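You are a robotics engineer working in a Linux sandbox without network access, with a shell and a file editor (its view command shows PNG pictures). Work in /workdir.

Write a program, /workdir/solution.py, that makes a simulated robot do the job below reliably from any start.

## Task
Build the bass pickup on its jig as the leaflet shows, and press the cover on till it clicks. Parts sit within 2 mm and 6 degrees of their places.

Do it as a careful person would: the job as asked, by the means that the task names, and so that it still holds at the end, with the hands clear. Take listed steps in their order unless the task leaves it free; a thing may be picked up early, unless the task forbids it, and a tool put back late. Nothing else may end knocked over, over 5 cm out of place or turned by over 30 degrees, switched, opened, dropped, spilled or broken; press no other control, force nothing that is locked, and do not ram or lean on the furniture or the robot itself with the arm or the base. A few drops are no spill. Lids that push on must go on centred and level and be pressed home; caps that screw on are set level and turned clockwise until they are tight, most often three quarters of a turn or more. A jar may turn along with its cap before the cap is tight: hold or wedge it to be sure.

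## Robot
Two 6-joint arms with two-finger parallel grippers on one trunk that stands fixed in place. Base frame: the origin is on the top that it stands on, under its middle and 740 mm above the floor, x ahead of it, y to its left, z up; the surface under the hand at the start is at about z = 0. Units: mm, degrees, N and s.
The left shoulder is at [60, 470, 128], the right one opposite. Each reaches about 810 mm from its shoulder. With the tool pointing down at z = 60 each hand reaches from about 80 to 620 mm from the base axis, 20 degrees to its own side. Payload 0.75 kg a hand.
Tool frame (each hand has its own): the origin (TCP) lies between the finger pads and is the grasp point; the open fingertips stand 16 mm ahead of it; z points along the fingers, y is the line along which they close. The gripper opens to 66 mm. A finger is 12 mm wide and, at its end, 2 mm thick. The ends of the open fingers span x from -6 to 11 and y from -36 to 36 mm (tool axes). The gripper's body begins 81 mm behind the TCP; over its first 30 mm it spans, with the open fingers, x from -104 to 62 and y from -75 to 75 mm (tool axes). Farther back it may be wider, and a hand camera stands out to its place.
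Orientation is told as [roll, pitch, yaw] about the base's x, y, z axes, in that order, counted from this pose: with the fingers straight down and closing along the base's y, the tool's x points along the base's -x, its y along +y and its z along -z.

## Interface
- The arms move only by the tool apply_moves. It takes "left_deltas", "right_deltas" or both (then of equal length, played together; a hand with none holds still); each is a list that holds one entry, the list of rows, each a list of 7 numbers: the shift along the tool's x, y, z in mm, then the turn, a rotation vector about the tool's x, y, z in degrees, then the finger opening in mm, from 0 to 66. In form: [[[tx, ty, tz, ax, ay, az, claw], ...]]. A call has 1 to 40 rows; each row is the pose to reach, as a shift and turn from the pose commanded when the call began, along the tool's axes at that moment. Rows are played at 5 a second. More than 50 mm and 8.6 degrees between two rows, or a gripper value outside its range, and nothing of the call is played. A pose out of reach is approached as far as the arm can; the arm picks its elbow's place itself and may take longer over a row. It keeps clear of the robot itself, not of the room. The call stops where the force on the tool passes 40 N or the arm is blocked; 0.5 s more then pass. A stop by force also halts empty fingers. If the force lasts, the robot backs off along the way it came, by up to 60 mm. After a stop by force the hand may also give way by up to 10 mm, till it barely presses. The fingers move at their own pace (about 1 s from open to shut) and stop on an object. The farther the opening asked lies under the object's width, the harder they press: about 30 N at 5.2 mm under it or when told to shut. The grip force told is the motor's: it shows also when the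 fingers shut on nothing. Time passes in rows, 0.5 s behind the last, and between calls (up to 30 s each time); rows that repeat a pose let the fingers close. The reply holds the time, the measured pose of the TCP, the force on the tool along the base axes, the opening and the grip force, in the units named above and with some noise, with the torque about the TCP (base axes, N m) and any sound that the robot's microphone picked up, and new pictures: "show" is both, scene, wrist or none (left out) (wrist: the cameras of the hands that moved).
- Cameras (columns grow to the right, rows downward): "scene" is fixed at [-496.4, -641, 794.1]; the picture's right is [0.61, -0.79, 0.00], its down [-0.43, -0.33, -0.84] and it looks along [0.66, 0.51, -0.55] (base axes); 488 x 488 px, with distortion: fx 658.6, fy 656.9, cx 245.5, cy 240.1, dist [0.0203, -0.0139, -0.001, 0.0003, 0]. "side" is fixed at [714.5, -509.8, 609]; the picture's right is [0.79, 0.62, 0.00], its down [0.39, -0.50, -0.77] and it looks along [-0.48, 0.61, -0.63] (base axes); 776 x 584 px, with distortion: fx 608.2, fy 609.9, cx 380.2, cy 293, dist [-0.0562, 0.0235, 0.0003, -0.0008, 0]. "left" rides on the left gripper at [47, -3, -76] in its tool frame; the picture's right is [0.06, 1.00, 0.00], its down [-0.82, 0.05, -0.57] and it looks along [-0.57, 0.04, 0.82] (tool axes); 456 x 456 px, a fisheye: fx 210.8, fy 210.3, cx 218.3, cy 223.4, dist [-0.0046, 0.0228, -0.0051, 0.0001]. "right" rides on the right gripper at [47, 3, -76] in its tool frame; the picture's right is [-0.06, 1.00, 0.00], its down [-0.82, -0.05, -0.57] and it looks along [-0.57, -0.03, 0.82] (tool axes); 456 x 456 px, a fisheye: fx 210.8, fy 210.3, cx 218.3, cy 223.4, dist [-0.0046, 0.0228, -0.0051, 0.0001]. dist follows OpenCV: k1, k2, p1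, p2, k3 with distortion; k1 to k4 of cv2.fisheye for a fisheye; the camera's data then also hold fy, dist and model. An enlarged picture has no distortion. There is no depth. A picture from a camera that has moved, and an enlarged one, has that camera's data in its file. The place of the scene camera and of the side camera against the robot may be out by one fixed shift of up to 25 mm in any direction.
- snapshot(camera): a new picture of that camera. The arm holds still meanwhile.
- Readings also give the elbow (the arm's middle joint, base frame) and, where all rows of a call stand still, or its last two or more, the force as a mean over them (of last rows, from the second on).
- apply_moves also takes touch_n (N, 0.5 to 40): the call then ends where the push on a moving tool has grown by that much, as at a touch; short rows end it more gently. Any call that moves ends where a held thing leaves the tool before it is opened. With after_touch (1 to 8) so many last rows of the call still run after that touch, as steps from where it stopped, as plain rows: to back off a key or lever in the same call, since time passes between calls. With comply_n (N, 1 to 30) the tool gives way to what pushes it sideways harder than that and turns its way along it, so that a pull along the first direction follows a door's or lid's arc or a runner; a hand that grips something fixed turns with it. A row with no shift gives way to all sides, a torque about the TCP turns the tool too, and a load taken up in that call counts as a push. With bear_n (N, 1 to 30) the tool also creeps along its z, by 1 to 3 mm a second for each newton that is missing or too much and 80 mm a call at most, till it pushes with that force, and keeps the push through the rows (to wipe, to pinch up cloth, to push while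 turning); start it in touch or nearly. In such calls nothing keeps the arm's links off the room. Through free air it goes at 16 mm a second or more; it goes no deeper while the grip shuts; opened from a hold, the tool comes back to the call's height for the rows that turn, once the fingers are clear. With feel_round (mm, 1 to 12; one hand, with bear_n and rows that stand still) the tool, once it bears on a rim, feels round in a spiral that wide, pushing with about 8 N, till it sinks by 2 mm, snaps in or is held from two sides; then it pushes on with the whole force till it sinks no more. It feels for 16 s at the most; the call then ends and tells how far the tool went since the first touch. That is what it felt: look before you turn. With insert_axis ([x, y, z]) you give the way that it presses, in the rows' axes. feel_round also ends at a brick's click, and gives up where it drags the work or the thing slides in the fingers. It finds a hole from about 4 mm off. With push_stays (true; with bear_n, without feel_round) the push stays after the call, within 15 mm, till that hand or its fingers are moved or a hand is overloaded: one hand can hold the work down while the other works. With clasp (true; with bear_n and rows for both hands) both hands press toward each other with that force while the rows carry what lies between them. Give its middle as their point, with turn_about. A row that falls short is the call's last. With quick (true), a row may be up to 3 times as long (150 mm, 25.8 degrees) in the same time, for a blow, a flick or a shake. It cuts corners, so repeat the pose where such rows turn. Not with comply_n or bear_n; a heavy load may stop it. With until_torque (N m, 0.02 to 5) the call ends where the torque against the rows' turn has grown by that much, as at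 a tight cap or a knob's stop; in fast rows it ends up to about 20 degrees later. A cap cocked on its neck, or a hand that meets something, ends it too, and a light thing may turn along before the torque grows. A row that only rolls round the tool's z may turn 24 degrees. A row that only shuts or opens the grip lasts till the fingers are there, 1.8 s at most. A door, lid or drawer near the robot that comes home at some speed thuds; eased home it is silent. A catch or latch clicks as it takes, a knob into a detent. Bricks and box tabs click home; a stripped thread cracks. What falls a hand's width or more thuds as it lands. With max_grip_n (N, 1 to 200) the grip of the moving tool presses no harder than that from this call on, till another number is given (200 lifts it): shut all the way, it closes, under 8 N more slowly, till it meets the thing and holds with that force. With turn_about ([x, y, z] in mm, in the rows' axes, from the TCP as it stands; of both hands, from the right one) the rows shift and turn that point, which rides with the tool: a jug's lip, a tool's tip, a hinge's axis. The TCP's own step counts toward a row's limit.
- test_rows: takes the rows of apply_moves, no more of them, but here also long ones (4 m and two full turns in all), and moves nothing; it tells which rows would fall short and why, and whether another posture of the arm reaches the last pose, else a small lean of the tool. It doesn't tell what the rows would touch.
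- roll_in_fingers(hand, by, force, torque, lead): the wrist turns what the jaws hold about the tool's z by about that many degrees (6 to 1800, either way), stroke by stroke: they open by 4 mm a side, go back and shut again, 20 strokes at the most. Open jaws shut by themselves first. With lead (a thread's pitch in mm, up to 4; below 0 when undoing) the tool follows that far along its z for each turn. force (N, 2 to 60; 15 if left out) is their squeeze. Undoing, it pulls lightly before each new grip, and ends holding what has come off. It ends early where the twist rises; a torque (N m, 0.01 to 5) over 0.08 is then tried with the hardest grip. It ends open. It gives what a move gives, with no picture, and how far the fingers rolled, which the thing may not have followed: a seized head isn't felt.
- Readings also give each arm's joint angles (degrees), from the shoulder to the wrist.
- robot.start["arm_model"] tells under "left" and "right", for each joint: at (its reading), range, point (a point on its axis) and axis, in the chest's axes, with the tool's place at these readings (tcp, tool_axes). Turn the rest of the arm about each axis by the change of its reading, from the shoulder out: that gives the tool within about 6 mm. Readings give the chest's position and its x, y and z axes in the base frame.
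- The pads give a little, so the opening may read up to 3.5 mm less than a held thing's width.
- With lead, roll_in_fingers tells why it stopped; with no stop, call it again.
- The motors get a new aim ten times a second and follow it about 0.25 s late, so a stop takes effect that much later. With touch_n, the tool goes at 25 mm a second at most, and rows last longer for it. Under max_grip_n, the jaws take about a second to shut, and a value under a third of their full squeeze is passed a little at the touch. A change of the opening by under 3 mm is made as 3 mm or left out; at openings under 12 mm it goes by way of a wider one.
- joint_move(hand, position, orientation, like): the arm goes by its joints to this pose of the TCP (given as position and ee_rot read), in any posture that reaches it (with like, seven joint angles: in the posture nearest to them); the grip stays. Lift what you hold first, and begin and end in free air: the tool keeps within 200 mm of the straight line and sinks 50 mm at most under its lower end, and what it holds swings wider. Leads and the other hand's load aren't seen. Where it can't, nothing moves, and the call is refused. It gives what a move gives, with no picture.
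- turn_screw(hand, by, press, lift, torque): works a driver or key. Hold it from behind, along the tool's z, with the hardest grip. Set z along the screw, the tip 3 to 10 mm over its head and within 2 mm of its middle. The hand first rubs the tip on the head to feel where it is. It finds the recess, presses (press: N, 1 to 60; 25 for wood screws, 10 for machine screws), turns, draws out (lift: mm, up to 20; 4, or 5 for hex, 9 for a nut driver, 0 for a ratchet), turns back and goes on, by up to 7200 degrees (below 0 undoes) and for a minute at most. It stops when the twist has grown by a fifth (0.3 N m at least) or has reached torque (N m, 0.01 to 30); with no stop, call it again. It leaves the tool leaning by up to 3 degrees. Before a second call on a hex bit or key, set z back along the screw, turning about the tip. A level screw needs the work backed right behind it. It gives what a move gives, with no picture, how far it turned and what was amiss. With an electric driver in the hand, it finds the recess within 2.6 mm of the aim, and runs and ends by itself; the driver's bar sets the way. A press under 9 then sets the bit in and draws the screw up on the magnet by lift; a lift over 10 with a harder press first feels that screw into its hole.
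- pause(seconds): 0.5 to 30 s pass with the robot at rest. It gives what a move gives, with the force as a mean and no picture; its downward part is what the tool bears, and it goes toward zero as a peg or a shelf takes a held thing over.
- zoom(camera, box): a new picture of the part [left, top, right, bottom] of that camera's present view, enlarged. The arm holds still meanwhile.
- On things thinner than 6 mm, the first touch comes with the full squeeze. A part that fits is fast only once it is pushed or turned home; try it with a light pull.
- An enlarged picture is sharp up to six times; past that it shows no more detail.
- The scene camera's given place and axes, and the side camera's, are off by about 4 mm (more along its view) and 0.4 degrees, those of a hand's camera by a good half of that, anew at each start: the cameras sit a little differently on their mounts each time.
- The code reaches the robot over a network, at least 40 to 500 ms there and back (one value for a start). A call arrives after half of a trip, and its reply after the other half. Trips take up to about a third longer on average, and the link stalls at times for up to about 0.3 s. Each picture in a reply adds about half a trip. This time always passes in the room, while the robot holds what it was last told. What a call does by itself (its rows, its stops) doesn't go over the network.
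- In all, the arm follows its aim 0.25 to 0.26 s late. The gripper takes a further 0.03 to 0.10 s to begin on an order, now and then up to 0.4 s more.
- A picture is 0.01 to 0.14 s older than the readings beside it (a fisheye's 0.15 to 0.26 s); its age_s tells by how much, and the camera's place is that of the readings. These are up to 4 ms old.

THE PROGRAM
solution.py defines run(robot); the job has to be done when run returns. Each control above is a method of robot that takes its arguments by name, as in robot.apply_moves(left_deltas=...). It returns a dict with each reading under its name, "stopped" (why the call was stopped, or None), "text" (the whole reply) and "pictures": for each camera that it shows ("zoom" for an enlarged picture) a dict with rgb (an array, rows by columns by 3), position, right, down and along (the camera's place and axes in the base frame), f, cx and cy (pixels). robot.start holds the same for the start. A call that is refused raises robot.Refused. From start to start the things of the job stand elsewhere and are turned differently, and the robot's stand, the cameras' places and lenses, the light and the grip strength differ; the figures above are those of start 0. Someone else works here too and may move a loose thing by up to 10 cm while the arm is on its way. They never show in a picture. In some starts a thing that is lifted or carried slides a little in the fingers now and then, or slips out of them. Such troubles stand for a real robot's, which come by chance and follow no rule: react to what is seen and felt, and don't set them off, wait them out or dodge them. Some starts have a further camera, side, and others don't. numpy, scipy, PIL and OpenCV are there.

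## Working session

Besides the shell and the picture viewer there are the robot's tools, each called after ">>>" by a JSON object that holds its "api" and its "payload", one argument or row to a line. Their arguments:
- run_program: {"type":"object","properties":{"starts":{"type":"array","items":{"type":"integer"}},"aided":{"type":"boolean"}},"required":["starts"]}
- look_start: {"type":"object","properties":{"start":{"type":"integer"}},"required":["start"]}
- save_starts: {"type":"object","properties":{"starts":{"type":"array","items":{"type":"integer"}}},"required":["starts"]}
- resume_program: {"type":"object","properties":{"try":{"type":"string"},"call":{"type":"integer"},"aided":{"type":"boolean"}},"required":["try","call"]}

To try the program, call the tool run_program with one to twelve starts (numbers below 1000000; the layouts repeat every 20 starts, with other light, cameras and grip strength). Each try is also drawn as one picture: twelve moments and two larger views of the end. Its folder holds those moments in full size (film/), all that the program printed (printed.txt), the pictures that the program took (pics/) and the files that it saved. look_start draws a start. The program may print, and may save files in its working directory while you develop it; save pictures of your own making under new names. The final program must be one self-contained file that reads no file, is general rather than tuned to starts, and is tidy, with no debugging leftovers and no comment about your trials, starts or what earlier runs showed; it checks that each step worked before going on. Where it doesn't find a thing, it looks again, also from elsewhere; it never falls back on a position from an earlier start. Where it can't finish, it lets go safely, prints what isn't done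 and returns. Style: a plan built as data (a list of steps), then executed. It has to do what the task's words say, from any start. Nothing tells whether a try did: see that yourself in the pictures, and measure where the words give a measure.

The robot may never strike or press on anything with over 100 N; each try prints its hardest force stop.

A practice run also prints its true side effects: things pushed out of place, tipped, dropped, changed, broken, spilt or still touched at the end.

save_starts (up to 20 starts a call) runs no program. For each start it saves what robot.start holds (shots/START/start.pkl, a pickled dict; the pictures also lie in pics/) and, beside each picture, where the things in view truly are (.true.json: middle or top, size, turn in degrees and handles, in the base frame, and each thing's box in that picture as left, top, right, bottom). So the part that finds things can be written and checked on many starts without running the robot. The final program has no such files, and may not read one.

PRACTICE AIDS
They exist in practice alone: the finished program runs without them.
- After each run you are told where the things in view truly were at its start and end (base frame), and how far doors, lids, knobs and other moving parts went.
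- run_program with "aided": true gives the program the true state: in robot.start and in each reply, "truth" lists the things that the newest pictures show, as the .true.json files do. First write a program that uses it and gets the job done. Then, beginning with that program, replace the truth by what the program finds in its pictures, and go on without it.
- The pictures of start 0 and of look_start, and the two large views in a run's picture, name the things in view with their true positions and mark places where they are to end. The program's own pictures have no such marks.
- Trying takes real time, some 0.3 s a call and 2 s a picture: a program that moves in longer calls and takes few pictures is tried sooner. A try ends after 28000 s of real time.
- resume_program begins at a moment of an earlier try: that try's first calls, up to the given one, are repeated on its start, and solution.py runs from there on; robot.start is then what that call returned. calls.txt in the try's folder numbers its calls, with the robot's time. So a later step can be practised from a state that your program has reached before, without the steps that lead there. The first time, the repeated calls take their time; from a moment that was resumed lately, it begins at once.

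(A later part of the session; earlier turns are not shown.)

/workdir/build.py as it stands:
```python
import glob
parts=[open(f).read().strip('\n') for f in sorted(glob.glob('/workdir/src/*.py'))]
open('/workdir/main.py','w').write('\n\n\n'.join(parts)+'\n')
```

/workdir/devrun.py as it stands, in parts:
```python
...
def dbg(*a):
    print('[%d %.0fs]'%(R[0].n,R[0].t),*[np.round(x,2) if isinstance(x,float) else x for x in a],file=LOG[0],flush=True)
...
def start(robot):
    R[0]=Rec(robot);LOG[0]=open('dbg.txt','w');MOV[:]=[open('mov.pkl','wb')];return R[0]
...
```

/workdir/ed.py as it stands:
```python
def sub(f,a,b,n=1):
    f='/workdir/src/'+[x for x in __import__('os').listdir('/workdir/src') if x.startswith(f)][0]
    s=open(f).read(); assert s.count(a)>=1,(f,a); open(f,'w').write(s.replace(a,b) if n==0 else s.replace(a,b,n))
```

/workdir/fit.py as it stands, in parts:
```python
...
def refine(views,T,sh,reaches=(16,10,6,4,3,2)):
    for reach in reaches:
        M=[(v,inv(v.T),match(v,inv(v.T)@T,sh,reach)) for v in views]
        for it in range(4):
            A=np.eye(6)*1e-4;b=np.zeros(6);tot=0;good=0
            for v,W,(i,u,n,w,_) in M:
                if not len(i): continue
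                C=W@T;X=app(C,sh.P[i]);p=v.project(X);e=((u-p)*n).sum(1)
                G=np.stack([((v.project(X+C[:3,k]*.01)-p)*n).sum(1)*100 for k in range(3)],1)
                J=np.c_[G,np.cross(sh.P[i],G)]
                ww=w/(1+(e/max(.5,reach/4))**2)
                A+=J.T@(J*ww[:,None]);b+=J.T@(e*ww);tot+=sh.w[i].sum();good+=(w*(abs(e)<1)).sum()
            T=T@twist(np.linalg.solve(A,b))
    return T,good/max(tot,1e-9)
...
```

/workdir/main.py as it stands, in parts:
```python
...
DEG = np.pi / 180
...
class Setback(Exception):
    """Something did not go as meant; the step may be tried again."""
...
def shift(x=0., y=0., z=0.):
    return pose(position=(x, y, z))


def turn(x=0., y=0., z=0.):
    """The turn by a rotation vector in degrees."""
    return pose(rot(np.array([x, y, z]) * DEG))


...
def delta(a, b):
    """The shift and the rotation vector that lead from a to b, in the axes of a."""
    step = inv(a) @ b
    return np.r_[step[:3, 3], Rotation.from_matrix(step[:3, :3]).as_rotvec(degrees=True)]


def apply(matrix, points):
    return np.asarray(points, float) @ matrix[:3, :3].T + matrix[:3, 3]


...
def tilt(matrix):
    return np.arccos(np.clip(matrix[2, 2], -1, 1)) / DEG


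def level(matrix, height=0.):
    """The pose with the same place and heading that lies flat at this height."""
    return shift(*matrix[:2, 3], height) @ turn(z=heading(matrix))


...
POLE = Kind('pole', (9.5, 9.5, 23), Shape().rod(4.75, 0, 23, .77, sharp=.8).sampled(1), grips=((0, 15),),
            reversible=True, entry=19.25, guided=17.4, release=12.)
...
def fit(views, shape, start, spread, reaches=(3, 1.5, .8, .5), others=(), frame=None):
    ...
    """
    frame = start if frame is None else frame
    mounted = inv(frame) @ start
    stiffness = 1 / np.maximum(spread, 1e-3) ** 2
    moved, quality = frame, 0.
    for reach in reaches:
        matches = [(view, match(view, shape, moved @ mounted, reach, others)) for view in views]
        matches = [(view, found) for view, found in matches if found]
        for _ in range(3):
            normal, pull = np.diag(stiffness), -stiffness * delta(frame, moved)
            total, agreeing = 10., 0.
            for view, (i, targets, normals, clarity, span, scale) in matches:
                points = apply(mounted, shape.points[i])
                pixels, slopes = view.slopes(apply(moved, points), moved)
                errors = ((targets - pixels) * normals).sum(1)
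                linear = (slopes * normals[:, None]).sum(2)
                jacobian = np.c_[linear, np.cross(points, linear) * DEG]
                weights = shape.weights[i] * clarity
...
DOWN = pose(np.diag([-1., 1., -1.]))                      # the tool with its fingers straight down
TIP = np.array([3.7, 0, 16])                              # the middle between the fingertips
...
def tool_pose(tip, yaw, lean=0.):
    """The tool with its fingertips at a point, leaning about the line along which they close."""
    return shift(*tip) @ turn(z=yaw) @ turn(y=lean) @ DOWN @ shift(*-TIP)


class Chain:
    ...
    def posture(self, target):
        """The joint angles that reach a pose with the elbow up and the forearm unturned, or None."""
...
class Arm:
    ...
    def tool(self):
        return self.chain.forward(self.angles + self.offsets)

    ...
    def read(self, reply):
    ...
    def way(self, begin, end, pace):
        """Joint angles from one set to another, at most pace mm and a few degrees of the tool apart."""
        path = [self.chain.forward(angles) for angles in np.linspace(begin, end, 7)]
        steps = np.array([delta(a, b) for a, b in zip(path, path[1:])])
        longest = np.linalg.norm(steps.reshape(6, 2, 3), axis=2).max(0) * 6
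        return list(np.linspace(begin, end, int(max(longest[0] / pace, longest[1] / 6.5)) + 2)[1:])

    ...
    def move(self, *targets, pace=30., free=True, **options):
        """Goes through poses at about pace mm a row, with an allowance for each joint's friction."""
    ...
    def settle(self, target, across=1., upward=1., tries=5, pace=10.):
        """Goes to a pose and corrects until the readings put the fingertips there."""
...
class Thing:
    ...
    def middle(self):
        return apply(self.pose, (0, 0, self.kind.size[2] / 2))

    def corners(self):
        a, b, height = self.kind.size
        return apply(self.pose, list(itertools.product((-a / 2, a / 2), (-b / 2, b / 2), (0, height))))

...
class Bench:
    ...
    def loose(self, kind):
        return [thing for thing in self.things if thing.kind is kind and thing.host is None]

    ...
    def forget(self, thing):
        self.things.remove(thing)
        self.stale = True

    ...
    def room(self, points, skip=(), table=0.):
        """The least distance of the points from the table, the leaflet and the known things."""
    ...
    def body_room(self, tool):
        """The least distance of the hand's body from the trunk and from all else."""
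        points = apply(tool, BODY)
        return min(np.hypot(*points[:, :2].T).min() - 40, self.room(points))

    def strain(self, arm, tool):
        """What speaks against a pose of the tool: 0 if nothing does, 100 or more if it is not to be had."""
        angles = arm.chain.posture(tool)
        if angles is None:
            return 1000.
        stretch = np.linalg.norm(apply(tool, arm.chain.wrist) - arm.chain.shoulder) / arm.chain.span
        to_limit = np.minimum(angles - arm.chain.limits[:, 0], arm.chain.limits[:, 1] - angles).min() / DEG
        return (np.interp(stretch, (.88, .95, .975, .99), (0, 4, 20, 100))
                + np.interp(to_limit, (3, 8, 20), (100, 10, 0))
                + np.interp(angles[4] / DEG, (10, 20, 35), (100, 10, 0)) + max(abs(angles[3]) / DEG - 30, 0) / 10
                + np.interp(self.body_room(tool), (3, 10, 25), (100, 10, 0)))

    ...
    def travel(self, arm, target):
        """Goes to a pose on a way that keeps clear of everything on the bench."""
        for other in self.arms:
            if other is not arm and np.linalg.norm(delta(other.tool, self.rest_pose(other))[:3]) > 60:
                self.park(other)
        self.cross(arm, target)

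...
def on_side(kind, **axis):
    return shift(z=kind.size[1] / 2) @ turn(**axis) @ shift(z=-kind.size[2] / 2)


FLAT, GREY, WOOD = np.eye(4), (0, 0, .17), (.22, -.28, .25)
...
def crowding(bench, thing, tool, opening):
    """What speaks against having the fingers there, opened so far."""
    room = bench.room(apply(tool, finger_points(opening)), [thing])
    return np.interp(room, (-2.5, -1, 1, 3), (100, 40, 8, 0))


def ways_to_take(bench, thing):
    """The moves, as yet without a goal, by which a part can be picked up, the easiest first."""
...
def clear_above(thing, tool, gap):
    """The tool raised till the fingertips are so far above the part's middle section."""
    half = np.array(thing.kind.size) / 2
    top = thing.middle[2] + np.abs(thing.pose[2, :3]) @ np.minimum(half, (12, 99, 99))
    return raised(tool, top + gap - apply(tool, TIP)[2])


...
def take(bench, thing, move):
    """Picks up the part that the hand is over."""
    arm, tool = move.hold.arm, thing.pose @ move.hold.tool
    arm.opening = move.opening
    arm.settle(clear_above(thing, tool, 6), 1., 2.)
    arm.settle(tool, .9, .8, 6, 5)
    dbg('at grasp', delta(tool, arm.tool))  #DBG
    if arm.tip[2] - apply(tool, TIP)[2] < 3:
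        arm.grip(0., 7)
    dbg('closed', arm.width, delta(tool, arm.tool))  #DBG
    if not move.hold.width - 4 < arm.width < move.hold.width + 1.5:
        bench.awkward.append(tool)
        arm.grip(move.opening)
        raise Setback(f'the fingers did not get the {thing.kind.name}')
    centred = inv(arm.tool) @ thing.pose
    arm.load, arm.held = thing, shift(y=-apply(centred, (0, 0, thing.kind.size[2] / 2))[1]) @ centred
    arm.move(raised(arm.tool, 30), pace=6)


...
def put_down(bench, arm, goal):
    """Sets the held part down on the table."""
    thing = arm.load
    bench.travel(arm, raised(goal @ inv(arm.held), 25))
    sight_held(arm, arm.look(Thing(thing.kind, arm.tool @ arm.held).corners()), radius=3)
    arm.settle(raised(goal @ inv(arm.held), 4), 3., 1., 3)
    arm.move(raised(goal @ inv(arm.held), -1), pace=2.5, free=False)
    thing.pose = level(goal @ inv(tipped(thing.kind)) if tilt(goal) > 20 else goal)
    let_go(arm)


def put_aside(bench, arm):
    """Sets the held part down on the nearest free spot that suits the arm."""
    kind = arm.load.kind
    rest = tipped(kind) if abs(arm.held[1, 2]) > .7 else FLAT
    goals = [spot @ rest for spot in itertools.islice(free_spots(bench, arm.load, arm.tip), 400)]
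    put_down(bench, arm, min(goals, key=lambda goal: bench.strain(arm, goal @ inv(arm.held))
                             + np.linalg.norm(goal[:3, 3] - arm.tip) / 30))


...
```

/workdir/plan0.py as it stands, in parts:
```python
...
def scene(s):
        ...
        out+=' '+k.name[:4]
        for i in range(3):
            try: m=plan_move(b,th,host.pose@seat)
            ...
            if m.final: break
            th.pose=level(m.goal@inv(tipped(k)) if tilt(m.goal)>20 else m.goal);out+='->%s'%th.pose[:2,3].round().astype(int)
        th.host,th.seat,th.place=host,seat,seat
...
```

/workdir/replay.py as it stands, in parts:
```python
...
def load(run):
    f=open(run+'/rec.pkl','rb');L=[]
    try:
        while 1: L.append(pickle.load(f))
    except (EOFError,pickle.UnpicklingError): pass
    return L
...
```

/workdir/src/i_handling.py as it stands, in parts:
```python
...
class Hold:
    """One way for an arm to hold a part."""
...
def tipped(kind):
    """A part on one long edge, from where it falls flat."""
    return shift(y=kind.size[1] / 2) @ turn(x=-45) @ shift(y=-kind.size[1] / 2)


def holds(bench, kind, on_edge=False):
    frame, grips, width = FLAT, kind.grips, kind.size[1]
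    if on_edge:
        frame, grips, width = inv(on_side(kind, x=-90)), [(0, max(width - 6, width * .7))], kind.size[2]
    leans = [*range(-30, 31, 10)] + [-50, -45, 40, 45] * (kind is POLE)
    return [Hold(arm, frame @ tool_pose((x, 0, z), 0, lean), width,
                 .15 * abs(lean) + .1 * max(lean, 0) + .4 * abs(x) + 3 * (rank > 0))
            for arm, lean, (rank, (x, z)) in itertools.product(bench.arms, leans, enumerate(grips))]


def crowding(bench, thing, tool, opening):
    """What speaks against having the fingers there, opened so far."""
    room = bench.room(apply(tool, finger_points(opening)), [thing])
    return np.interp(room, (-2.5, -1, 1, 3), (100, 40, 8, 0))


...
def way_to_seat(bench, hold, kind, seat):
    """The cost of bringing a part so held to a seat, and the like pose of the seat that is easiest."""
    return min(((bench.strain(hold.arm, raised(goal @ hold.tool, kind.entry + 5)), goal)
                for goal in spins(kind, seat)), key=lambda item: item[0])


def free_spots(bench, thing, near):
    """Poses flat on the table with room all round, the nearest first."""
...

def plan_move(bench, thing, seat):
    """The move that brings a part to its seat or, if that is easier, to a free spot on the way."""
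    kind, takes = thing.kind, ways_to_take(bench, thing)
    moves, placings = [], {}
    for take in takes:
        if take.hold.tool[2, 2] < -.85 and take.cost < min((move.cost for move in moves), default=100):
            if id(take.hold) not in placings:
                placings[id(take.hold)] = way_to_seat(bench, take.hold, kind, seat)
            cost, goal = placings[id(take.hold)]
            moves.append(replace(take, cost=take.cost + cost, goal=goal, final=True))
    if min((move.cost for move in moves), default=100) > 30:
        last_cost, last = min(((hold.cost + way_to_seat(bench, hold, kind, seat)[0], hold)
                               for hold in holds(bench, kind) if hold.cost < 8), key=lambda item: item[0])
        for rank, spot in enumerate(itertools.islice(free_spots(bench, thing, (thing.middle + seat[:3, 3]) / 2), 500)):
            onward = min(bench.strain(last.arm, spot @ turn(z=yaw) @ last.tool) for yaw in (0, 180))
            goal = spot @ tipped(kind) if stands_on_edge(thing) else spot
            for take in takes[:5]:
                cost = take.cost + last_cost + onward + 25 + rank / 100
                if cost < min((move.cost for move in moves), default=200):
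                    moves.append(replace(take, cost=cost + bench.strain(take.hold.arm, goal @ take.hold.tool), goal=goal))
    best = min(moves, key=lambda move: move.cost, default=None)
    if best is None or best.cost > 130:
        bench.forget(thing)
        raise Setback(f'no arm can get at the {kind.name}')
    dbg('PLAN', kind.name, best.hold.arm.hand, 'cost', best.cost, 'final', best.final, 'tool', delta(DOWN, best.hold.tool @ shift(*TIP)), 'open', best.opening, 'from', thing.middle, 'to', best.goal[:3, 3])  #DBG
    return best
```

```bash
cd /workdir && cat > plan1.py <<'E'
from plan0 import *
def parts(b,arm,tool):
    a=arm.chain.posture(tool)
    if a is None: return 'unreach'
    return 'q%s st%.2f room%.0f'%((a/DEG).round().astype(int),np.linalg.norm(apply(tool,arm.chain.wrist)-arm.chain.shoulder)/arm.chain.span,b.body_room(tool))
M.dbg=lambda *a:0
for s in map(int,sys.argv[1:]):
    b=scene(s)
    for th in b.loose(POLE):
        if tilt(th.pose)<45: continue
        for yaw in range(0,180,30):
            th.pose=shift(*th.middle[:2])@turn(z=yaw)@on_side(POLE,y=90)
            if b.room(th.corners()+[0,0,1],[th])<0: continue
            t=ways_to_take(b,th)
            print(s,th.middle.round(),yaw,[(m.hold.arm.hand[0],round(m.cost),round(delta(DOWN,m.hold.tool)[4]),m.opening) for m in t[:3]],parts(b,t[0].hold.arm,t[0].start@t[0].hold.tool) if t else '', '%.0f'%crowding(b,th,t[0].start@t[0].hold.tool,t[0].opening) if t else '')
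E
python plan1.py 5 6 8 9 10 13 14 19; python -c "
import pickle;d=pickle.load(open('shots/0/start.pkl','rb'));print(d['arm_model']['right']['range'])"
```

```text
5 [365. -64.   5.] 0 [('r', 29, 45, 19.5), ('l', 32, 45, 19.5), ('r', 99, 40, 19.5)] q[ 70  31 100 -60  50 111] st0.72 room13 7
5 [365. -64.   5.] 30 [('r', 75, 45, 19.5), ('r', 147, -50, 19.5), ('r', 154, 40, 14.5)] q[ 62  23 115 -85  22 109] st0.62 room10 40
5 [365. -64.   5.] 60 [('l', 22, -50, 19.5), ('l', 24, 45, 19.5), ('l', 27, 40, 19.5)] q[47 52 57 43 64 90] st0.92 room19 6
5 [365. -64.   5.] 90 [('l', 28, 45, 19.5), ('l', 33, 40, 19.5), ('l', 47, -50, 19.5)] q[ 51  39  84  56  32 -81] st0.81 room17 7
5 [365. -64.   5.] 120 [('r', 50, 45, 19.5)] q[ 67  61  41 -36 106 126] st0.97 room14 7
5 [365. -64.   5.] 150 [('r', 118, 45, 19.5)] q[  37   51   61   41   90 -121] st0.91 room6 40
6 [ 189. -143.    5.] 0 [('r', 19, -50, 19.5), ('r', 21, 45, 19.5), ('r', 22, -50, 19.5)] q[ 93  16 125 -52  55 -50] st0.54 room19 6
6 [ 189. -143.    5.] 30 [('r', 22, -50, 19.5), ('r', 24, 45, 19.5), ('r', 27, 40, 19.5)] q[ 89   6 141 -76  35 -55] st0.42 room19 6
6 [ 189. -143.    5.] 60 [('l', 24, 45, 19.5), ('l', 29, 40, 19.5), ('r', 46, 45, 19.5)] q[ 67  45  72  52  46 -86] st0.86 room19 7
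6 [ 189. -143.    5.] 90 [('r', 34, 40, 19.5), ('r', 36, -50, 19.5), ('r', 39, 45, 19.5)] q[  51    5  151  121   34 -154] st0.34 room16 8
6 [ 189. -143.    5.] 120 [('r', 37, -50, 19.5), ('l', 44, -50, 19.5), ('r', 58, 40, 19.5)] q[ 83  33  93 -23  88 -29] st0.76 room9 6
6 [ 189. -143.    5.] 150 []  
8 [ 185. -117.    5.] 0 [('r', 29, 40, 16.5), ('r', 33, 45, 14.5), ('r', 37, -50, 16.5)] q[ 97  23 119 -58  63 137] st0.59 room21 11
8 [ 185. -117.    5.] 30 [('r', 27, 45, 19.5), ('l', 38, 45, 19.5), ('r', 64, 45, 16.5)] q[  59   42   79   20  100 -155] st0.83 room11 7
8 [ 185. -117.    5.] 60 [('l', 28, 45, 19.5), ('l', 99, 40, 19.5), ('r', 126, 45, 14.5)] q[ 66  41  81  56  44 -91] st0.82 room14 7
8 [ 185. -117.    5.] 90 [('r', 32, 45, 19.5), ('r', 33, 40, 19.5), ('r', 51, -50, 19.5)] q[ 76  45  72 -10 107 167] st0.86 room22 7
8 [ 185. -117.    5.] 120 [('r', 18, -50, 19.5), ('r', 24, 40, 19.5), ('r', 24, 45, 19.5)] q[ 84  37  85 -22  91 -30] st0.80 room17 6
8 [ 185. -117.    5.] 150 [('r', 65, 45, 16.5), ('r', 164, 40, 19.5)] q[  47   23  114   49   66 -133] st0.63 room11 40
8 [ 235. -312.    5.] 0 [('r', 28, -50, 19.5), ('r', 28, 45, 19.5), ('r', 35, 40, 16.5)] q[ 79  -7 159 -68  43 -42] st0.27 room10 6
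8 [ 235. -312.    5.] 30 [('r', 63, -50, 19.5), ('r', 98, 45, 19.5), ('r', 139, -50, 14.5)] q[  60  -20  171 -111   20  -44] st0.18 room19 6
8 [ 235. -312.    5.] 60 [('r', 39, -50, 19.5), ('r', 56, 45, 19.5), ('r', 98, 40, 19.5)] q[ 18 -18 169  97  26  47] st0.19 room19 6
8 [ 235. -312.    5.] 90 [('r', 20, -50, 19.5), ('r', 22, 45, 19.5), ('r', 25, 40, 19.5)] q[  4  -5 157  64  46  41] st0.30 room19 6
8 [ 235. -312.    5.] 120 [('r', 18, -50, 19.5), ('r', 20, 45, 19.5), ('r', 23, 40, 19.5)] q[  7   6 142  44  59  35] st0.42 room19 6
8 [ 235. -312.    5.] 150 [('r', 20, -50, 19.5), ('r', 22, 45, 19.5), ('r', 27, 40, 19.5)] q[ 16  14 129  29  71  28] st0.52 room14 6
9 [ 252. -262.    5.] 0 [('r', 23, -50, 19.5), ('r', 46, 45, 14.5), ('r', 52, 40, 14.5)] q[ 32  25 109  20  82  22] st0.66 room10 6
9 [ 252. -262.    5.] 30 [('r', 42, 45, 19.5), ('r', 44, 40, 19.5)] q[  66   -7  163 -119   28  149] st0.24 room15 7
9 [ 252. -262.    5.] 60 [('r', 40, 45, 19.5), ('r', 40, 40, 19.5), ('r', 51, -50, 19.5)] q[  33   -9  164  132   25 -154] st0.23 room30 7
9 [ 252. -262.    5.] 90 [('r', 21, -50, 19.5), ('r', 23, 45, 19.5), ('r', 26, 40, 19.5)] q[ 18  -1 152  72  40  46] st0.34 room19 6
9 [ 252. -262.    5.] 120 [('r', 19, -50, 19.5), ('r', 20, 45, 19.5), ('r', 23, 40, 19.5)] q[ 17   9 136  49  57  41] st0.46 room19 6
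9 [ 252. -262.    5.] 150 [('r', 22, -50, 19.5), ('r', 23, 45, 19.5), ('r', 26, 40, 19.5)] q[ 23  18 121  33  71  33] st0.57 room12 6
10 [ 180. -260.    5.] 0 [('r', 22, -50, 19.5), ('r', 41, 45, 19.5), ('r', 49, 40, 19.5)] q[ 38  17 123  24  75  24] st0.56 room11 6
10 [ 180. -260.    5.] 30 [('r', 37, 45, 14.5), ('r', 39, -50, 14.5), ('r', 43, 45, 19.5)] q[ 95  -9 165 -88  40 145] st0.23 room28 9
10 [ 180. -260.    5.] 60 []  
10 [ 180. -260.    5.] 90 [('r', 27, -50, 19.5), ('r', 30, 45, 19.5), ('r', 35, 40, 19.5)] q[ 28 -11 164  82  35  45] st0.23 room19 6
10 [ 180. -260.    5.] 120 [('r', 20, -50, 19.5), ('r', 21, 45, 19.5), ('r', 24, 40, 19.5)] q[ 24   0 150  55  51  39] st0.35 room19 6
10 [ 180. -260.    5.] 150 [('r', 18, -50, 19.5), ('r', 21, 45, 19.5), ('r', 22, 40, 19.5)] q[ 29  10 135  38  64  33] st0.47 room18 6
13 [ 280. -314.    5.] 0 [('r', 23, -50, 19.5), ('r', 29, 45, 19.5), ('r', 29, 40, 19.5)] q[ 64  -5 157 -79  36 -46] st0.29 room17 6
13 [ 280. -314.    5.] 30 [('r', 49, 45, 19.5), ('r', 99, -50, 19.5)] q[  42  -12  168 -156   22  166] st0.20 room30 7
13 [ 280. -314.    5.] 60 [('r', 30, 45, 19.5), ('r', 30, -50, 19.5), ('r', 34, 40, 19.5)] q[   9   -7  163  102   34 -145] st0.25 room30 7
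13 [ 280. -314.    5.] 90 [('r', 20, -50, 19.5), ('r', 22, 45, 19.5), ('r', 25, 40, 19.5)] q[  3   2 148  61  47  43] st0.37 room19 6
13 [ 280. -314.    5.] 120 [('r', 18, -50, 19.5), ('r', 20, 45, 19.5), ('r', 23, 40, 19.5)] q[  6  11 133  42  62  37] st0.49 room19 6
13 [ 280. -314.    5.] 150 [('r', 24, -50, 19.5), ('r', 30, 45, 19.5), ('r', 64, -50, 19.5)] q[ 68   5 142 -53  53 -42] st0.41 room12 6
14 [ 259. -263.    5.] 0 [('r', 26, -50, 19.5), ('r', 29, 45, 19.5), ('r', 31, 45, 19.5)] q[ 75   1 149 -69  42 -46] st0.36 room12 6
14 [ 259. -263.    5.] 30 [('r', 37, 40, 19.5), ('r', 37, -50, 19.5), ('r', 38, 45, 19.5)] q[  66   -3  165 -131   36  162] st0.23 room21 8
14 [ 259. -263.    5.] 60 [('r', 38, 45, 19.5), ('r', 39, 40, 19.5), ('r', 44, -50, 19.5)] q[  31   -8  163  129   26 -153] st0.24 room30 7
14 [ 259. -263.    5.] 90 [('r', 21, -50, 19.5), ('r', 23, 45, 19.5), ('r', 26, 40, 19.5)] q[ 17   0 150  71  41  47] st0.35 room19 6
14 [ 259. -263.    5.] 120 [('r', 19, -50, 19.5), ('r', 20, 45, 19.5), ('r', 23, 40, 19.5)] q[ 17  10 135  48  57  42] st0.47 room19 6
14 [ 259. -263.    5.] 150 [('r', 20, -50, 19.5), ('r', 23, 45, 19.5), ('r', 26, 40, 19.5)] q[ 22  19 120  33  72  33] st0.58 room15 6
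19 [ 237. -261.    5.] 0 [('r', 26, -50, 19.5), ('r', 30, 45, 19.5), ('r', 35, 40, 16.5)] q[ 81   0 150 -65  45 -45] st0.36 room10 6
19 [ 237. -261.    5.] 30 [('r', 38, -50, 19.5), ('r', 38, 45, 19.5), ('r', 41, 40, 19.5)] q[  69  -10  162 -102   25  -45] st0.25 room14 6
19 [ 237. -261.    5.] 60 [('r', 43, 45, 19.5), ('r', 48, 40, 19.5), ('r', 68, -50, 19.5)] q[  37  -11  166  138   24 -157] st0.21 room30 7
19 [ 237. -261.    5.] 90 [('r', 21, -50, 19.5), ('r', 23, 45, 19.5), ('r', 26, 40, 19.5)] q[ 20  -3 154  74  39  46] st0.32 room19 6
19 [ 237. -261.    5.] 120 [('r', 19, -50, 19.5), ('r', 20, 45, 19.5), ('r', 23, 40, 19.5)] q[ 19   7 139  50  55  41] st0.44 room19 6
19 [ 237. -261.    5.] 150 [('r', 21, -50, 19.5), ('r', 23, 45, 19.5), ('r', 26, 40, 19.5)] q[ 24  16 124  34  69  33] st0.55 room14 6
[[-175.0, 175.0], [-104.0, 70.0], [0.0, 0.0], [2.0, 178.0], [-175.0, 175.0], [-105.0, 126.0], [-175.0, 175.0]]
```

```bash
cd /workdir && python - <<'E'
from ed import sub
sub('f_',''' + max(abs(angles[3]) / DEG - 30, 0) / 10''','''
                + np.interp(abs(angles[3]) / DEG, (30, 60, 100), (0, 3, 30))''')
f='i_'
sub(f,'[-50, -45, 40, 45] * (kind is POLE)','[-50, -45, 40, 45, 90] * (kind is POLE)')
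sub(f,'''                 .15 * abs(lean) + .1 * max(lean, 0) + .4''','''                 .15 * abs(lean % 90 and lean) + .1 * max(lean % 90 and lean, 0) + .4''') if 0 else 0
s=open('src/i_handling.py').read()
a=s.index('def holds(');b=s.index('def crowding')
s=s[:a]+'''def rest_for(kind, tool):
    """How a part is put down by a tool that has this pose in the part's frame."""
    if abs(tool[2, 1]) > .7:
        return tipped(kind)
    return on_side(kind, y=-90) if tool[2, 2] > -.35 else FLAT


def holds(bench, kind, on_edge=False):
    frame, grips, width = FLAT, kind.grips, kind.size[1]
    if on_edge:
        frame, grips, width = inv(on_side(kind, x=-90)), [(0, max(width - 6, width * .7))], kind.size[2]
    leans = {lean: .15 * abs(lean) + .1 * max(lean, 0) for lean in range(-30, 31, 10)}
    if kind is POLE:
        leans.update({-50: 10, -45: 10, 40: 10, 45: 10, 90: 8})
    return [Hold(arm, frame @ tool_pose((x, 0, z), 0, lean), width, leans[lean] + .4 * abs(x) + 3 * (rank > 0))
            for arm, lean, (rank, (x, z)) in itertools.product(bench.arms, leans, enumerate(grips))]


'''+s[b:]
a=s.index('def plan_move(')
s=s[:a]+'''def direct_moves(bench, takes, kind, seat):
    """Moves that bring a part right to its seat; those that cannot be the best are left out."""
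    least = 100
    for take in takes:
        if take.hold.tool[2, 2] < -.85 and take.cost < least:
            cost, goal = way_to_seat(bench, take.hold, kind, seat)
            least = min(least, take.cost + cost)
            yield replace(take, cost=take.cost + cost, goal=goal, final=True)


def stopovers(bench, takes, thing, seat):
    """Moves to free spots, with the cost of going on from there to the seat counted in."""
    kind, least = thing.kind, 200
    last_cost, last = min(((hold.cost + way_to_seat(bench, hold, kind, seat)[0], hold)
                           for hold in holds(bench, kind) if hold.cost < 8), key=lambda item: item[0])
    spots = itertools.islice(free_spots(bench, thing, (thing.middle + seat[:3, 3]) / 2), 600)
    for (rank, spot), take in itertools.product(enumerate(spots), takes[:5]):
        arm, goal = take.hold.arm, spot @ rest_for(kind, take.hold.tool)
        cost = take.cost + last_cost + 25 + rank / 100
        if cost < least:
            cost += bench.strain(arm, goal @ take.hold.tool)
        if cost < least:
            cost += min(bench.strain(last.arm, spot @ turn(z=yaw) @ last.tool) for yaw in (0, 180))
        if cost < least and tilt(goal) > 80:
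            cost += 5 + sum(bench.strain(arm, spot @ tool_pose((0, 0, z), 0, lean)) for z, lean in ((5, -45), (15, 45)))
        if cost < least:
            least = cost
            yield replace(take, cost=cost, goal=goal)


def plan_move(bench, thing, seat):
    """The move that brings a part to its seat or, if that is easier, to a free spot on the way."""
    takes = ways_to_take(bench, thing)
    moves = list(direct_moves(bench, takes, thing.kind, seat))
    if all(move.cost > 30 for move in moves):
        moves += stopovers(bench, takes, thing, seat)
    best = min(moves, key=lambda move: move.cost, default=None)
    if best is None or best.cost > 130:
        bench.forget(thing)
        raise Setback(f'no arm can get at the {thing.kind.name}')
    dbg('PLAN', thing.kind.name, best.hold.arm.hand, 'cost', best.cost, 'final', best.final, 'tool', delta(DOWN, best.hold.tool @ shift(*TIP)), 'open', best.opening, 'from', thing.middle, 'to', best.goal[:3, 3])  #DBG
    return best
'''
open('src/i_handling.py','w').write(s)
f='j_'
sub(f,'''    thing.pose = level(goal @ inv(tipped(thing.kind)) if tilt(goal) > 20 else goal)''','''    thing.pose = goal @ inv(tipped(thing.kind)) if 20 < tilt(goal) < 70 else goal''')
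sub(f,'''    kind = arm.load.kind
    rest = tipped(kind) if abs(arm.held[1, 2]) > .7 else FLAT
''','''    rest = rest_for(arm.load.kind, inv(arm.held))
''')
sub(f,'''    arm.settle(clear_above(thing, tool, 6), 1., 2.)
''','''    bench.travel(arm, clear_above(thing, tool, 7))
    arm.settle(clear_above(thing, tool, 5), 1.2, 2.5)
''')
sub('l_','for _ in range(3):\n        move = approach','for _ in range(4):\n        move = approach')
s=open('plan0.py').read()
s=s.replace("level(m.goal@inv(tipped(k)) if tilt(m.goal)>20 else m.goal)","m.goal@inv(tipped(k)) if 20<tilt(m.goal)<70 else m.goal").replace('range(3)','range(4)')
open('plan0.py','w').write(s)
E
python build.py;(python plan0.py 5 6 8 9 2 & python plan0.py 10 13 14 19; wait)
```

```text
5 jig [249.  26.] -64: base:L0 ferr:L0 coil:R2/-10 coil:R35->[395  50]:L1 pole:R2/-10 pole:R1 pole:L81/45->[345  50]:L0 pole:R0 pole:R3/-20 pole:R2/-10 pole:R2/-10 pole:R1 cove:L0 25s
6 jig [267.  57.] -64: base:L0 ferr:L0 coil:R4/-20 coil:R46->[120 -50]:L0 pole:L3/-20 pole:R3/-20 pole:R60/90->[189 -40]:R57/-50->[120 -50]:L0 pole:R3/-10 pole:R3/-20 pole:R3/-20 pole:R2/-10 pole:R2/-10 cove:L0 41s
10 jig [288.  85.] 177: base:L0 ferr:L0 coil:R9/-30 coil:R26->[245 -25]:L0 pole:L3/-10 pole:R4/-20 pole:L3/-20 pole:R3/-20 pole:R4/-30 pole:R4/-30 pole:R51/90->[235 -19]:R50/90->[235 -19]:R50/90->[235 -19]:R50/90->[235 -19] pole:R4/-30 cove:L0 82s
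13 jig [228. -20.] -135: base:L0 ferr:L0 coil:R0 coil:R0 pole:R0 pole:R0 pole:R0 pole:R0 pole:R0 pole:R0 pole FAIL pole:R0 cove:L0 14s
14 jig [275.  25.] -98: base:L0 ferr:L0 coil:R2/-10 coil:R2/-10 pole:R3/-20 pole:R2/-10 pole:R2/-10 pole:R0 pole:R3/-20 pole:R2/-10 pole:R1 pole:R72/-50->[170 -75]:R0 cove:L0 20s
8 jig [295. -14.] 110: base:L2/-10 ferr:L2/-10 coil:R0 coil:R2/10 pole:R3/-10 pole:R57/90->[ 110 -106]:R48/45->[195 -75]:R0 pole:R0 pole:R2/-10 pole:R0 pole:R0 pole:R1 pole:R65/90->[189 -65]:R53/45->[195 -75]:R2/-10 cove:L2/-10 62s
19 jig [220.  40.] -90: base:L0 ferr:L0 coil:R2/-10 coil:R2/-10 pole:R3/-20 pole:L3 pole:R1 pole:R0 pole:R3/-10 pole:R2/-10 pole:R111/-50o5->[120 -50]:L0 pole:R0 cove:L0 18s
9 jig [287.  39.] -168: base:L0 ferr:L0 coil:R3/-10 coil:R4/-20 pole:R3/-20 pole:R2/-10 pole:L2/-10 pole:R2/-10 pole:R4/-20 pole:R3/-20 pole:R71/90->[ 110 -106]:R62/45->[245 125]:L0 pole:R2/-10 cove:L0 33s
2 jig [220.  40.] -90: base:L0 ferr:L0 coil:R2/-10 coil:L39->[120 175]:L0 pole:L2/-10 pole:R2/-10 pole:R1 pole:R0 pole:R3/-10 pole:R2/-10 pole:R1 pole:R0 cove:L0 12s
```

```bash
cd /workdir && ls && wc -l src/*.py && cat src/i_handling.py
```

```text
__pycache__
an1.py
an10.py
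an11.py
an2.py
an2.txt
an3.py
an4.py
an5.py
an6.py
an7.py
an8.py
an9.py
build.py
cal_008_start16_left.pkl
cal_008_start16_right.pkl
cal_008_start1_left.pkl
cal_008_start1_right.pkl
cam.py
det.py
det1.py
det2.py
det3.py
dev.py
devrun.py
ed.py
exp_full.py
fit.py
fits.pkl
geo.py
kin.py
lay.py
main.py
mont.py
pics
plan0.py
plan1.py
plot.py
replay.py
runs
shots
solution.py
src
src_ctx3
start0
v
   77 src/a_geometry.py
  209 src/b_shapes.py
  167 src/c_vision.py
  236 src/d_arm.py
   65 src/e_finding.py
  187 src/f_bench.py
  104 src/g_calibration.py
  185 src/h_survey.py
  142 src/i_handling.py
  135 src/j_taking.py
  162 src/k_seating.py
   97 src/l_job.py
 1766 total
# ---------------------------------------------------------------- planning how a part is moved

@dataclass
class Hold:
    """One way for an arm to hold a part."""
    arm: Arm
    tool: np.ndarray   # the tool's pose in the part's frame
    width: float
    cost: float


@dataclass
class Move:
    """A hold with the pose in which the part is taken and the one in which it is put down."""
    hold: Hold
    start: np.ndarray
    opening: float
    cost: float
    goal: np.ndarray = None
    final: bool = False   # whether the goal is the part's seat


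def spins(kind, at):
    """The poses, the same way up, in which a part looks as it does in this one."""
    return [at @ turn(z=angle) for angle in range(0, 360, 30 if kind is POLE else 180)]


def like_poses(kind, at):
    flipped = at @ shift(z=kind.size[2]) @ turn(y=180)
    return spins(kind, at) + (spins(kind, flipped) if kind.reversible else [])


def stands_on_edge(thing):
    return thing.kind is not POLE and abs(thing.pose[2, 1]) > .75


def tipped(kind):
    """A part on one long edge, from where it falls flat."""
    return shift(y=kind.size[1] / 2) @ turn(x=-45) @ shift(y=-kind.size[1] / 2)


def rest_for(kind, tool):
    """How a part is put down by a tool that has this pose in the part's frame."""
    if abs(tool[2, 1]) > .7:
        return tipped(kind)
    return on_side(kind, y=-90) if tool[2, 2] > -.35 else FLAT


def holds(bench, kind, on_edge=False):
    frame, grips, width = FLAT, kind.grips, kind.size[1]
    if on_edge:
        frame, grips, width = inv(on_side(kind, x=-90)), [(0, max(width - 6, width * .7))], kind.size[2]
    leans = {lean: .15 * abs(lean) + .1 * max(lean, 0) for lean in range(-30, 31, 10)}
    if kind is POLE:
        leans.update({-50: 10, -45: 10, 40: 10, 45: 10, 90: 8})
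    return [Hold(arm, frame @ tool_pose((x, 0, z), 0, lean), width, leans[lean] + .4 * abs(x) + 3 * (rank > 0))
            for arm, lean, (rank, (x, z)) in itertools.product(bench.arms, leans, enumerate(grips))]


def crowding(bench, thing, tool, opening):
    """What speaks against having the fingers there, opened so far."""
    room = bench.room(apply(tool, finger_points(opening)), [thing])
    return np.interp(room, (-2.5, -1, 1, 3), (100, 40, 8, 0))


def ways_to_take(bench, thing):
    """The moves, as yet without a goal, by which a part can be picked up, the easiest first."""
    moves = []
    for hold, start in itertools.product(holds(bench, thing.kind, stands_on_edge(thing)),
                                         like_poses(thing.kind, thing.pose)):
        tool = start @ hold.tool
        if tool[2, 2] > -.6 or abs(tool[2, 1]) > .45:
            continue
        cost = hold.cost + bench.strain(hold.arm, tool)
        if cost < 100:
            cost += sum(15 for other in bench.awkward if np.linalg.norm(delta(other, tool)) < 12)
            extra, gap = min((crowding(bench, thing, tool, hold.width + 2 * gap) + 2 * (5 - gap), gap)
                             for gap in (5, 3.5, 2.5))
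            moves.append(Move(hold, start, hold.width + 2 * gap, cost + extra))
    return sorted(moves, key=lambda move: move.cost)


def way_to_seat(bench, hold, kind, seat):
    """The cost of bringing a part so held to a seat, and the like pose of the seat that is easiest."""
    return min(((bench.strain(hold.arm, raised(goal @ hold.tool, kind.entry + 5)), goal)
                for goal in spins(kind, seat)), key=lambda item: item[0])


def free_spots(bench, thing, near):
    """Poses flat on the table with room all round, the nearest first."""
    a, b = np.array(thing.kind.size[:2]) / 2
    ground = np.array(list(itertools.product(np.linspace(-a, a, 7), (-b - 8, 0, b + 8), [4])))
    places = sorted(itertools.product(range(120, 440, 25), range(-350, 351, 25)),
                    key=lambda place: np.hypot(*place - near[:2]))
    for place, yaw in itertools.product(places, range(0, 360, 30)):
        spot = shift(*place) @ turn(z=yaw)
        if bench.room(apply(spot, ground), [thing], table=-50) > 18:
            yield spot


def direct_moves(bench, takes, kind, seat):
    """Moves that bring a part right to its seat; those that cannot be the best are left out."""
    least = 100
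    for take in takes:
        if take.hold.tool[2, 2] < -.85 and take.cost < least:
            cost, goal = way_to_seat(bench, take.hold, kind, seat)
            least = min(least, take.cost + cost)
            yield replace(take, cost=take.cost + cost, goal=goal, final=True)


def stopovers(bench, takes, thing, seat):
    """Moves to free spots, with the cost of going on from there to the seat counted in."""
    kind, least = thing.kind, 200
    last_cost, last = min(((hold.cost + way_to_seat(bench, hold, kind, seat)[0], hold)
                           for hold in holds(bench, kind) if hold.cost < 8), key=lambda item: item[0])
    spots = itertools.islice(free_spots(bench, thing, (thing.middle + seat[:3, 3]) / 2), 600)
    for (rank, spot), take in itertools.product(enumerate(spots), takes[:5]):
        arm, goal = take.hold.arm, spot @ rest_for(kind, take.hold.tool)
        cost = take.cost + last_cost + 25 + rank / 100
        if cost < least:
            cost += bench.strain(arm, goal @ take.hold.tool)
        if cost < least:
            cost += min(bench.strain(last.arm, spot @ turn(z=yaw) @ last.tool) for yaw in (0, 180))
        if cost < least and tilt(goal) > 80:
            cost += 5 + sum(bench.strain(arm, spot @ tool_pose((0, 0, z), 0, lean)) for z, lean in ((5, -45), (15, 45)))
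        if cost < least:
            least = cost
            yield replace(take, cost=cost, goal=goal)


def plan_move(bench, thing, seat):
    """The move that brings a part to its seat or, if that is easier, to a free spot on the way."""
    takes = ways_to_take(bench, thing)
    moves = list(direct_moves(bench, takes, thing.kind, seat))
    if all(move.cost > 30 for move in moves):
        moves += stopovers(bench, takes, thing, seat)
    best = min(moves, key=lambda move: move.cost, default=None)
    if best is None or best.cost > 130:
        bench.forget(thing)
        raise Setback(f'no arm can get at the {thing.kind.name}')
    dbg('PLAN', thing.kind.name, best.hold.arm.hand, 'cost', best.cost, 'final', best.final, 'tool', delta(DOWN, best.hold.tool @ shift(*TIP)), 'open', best.opening, 'from', thing.middle, 'to', best.goal[:3, 3])  #DBG
    return best
```

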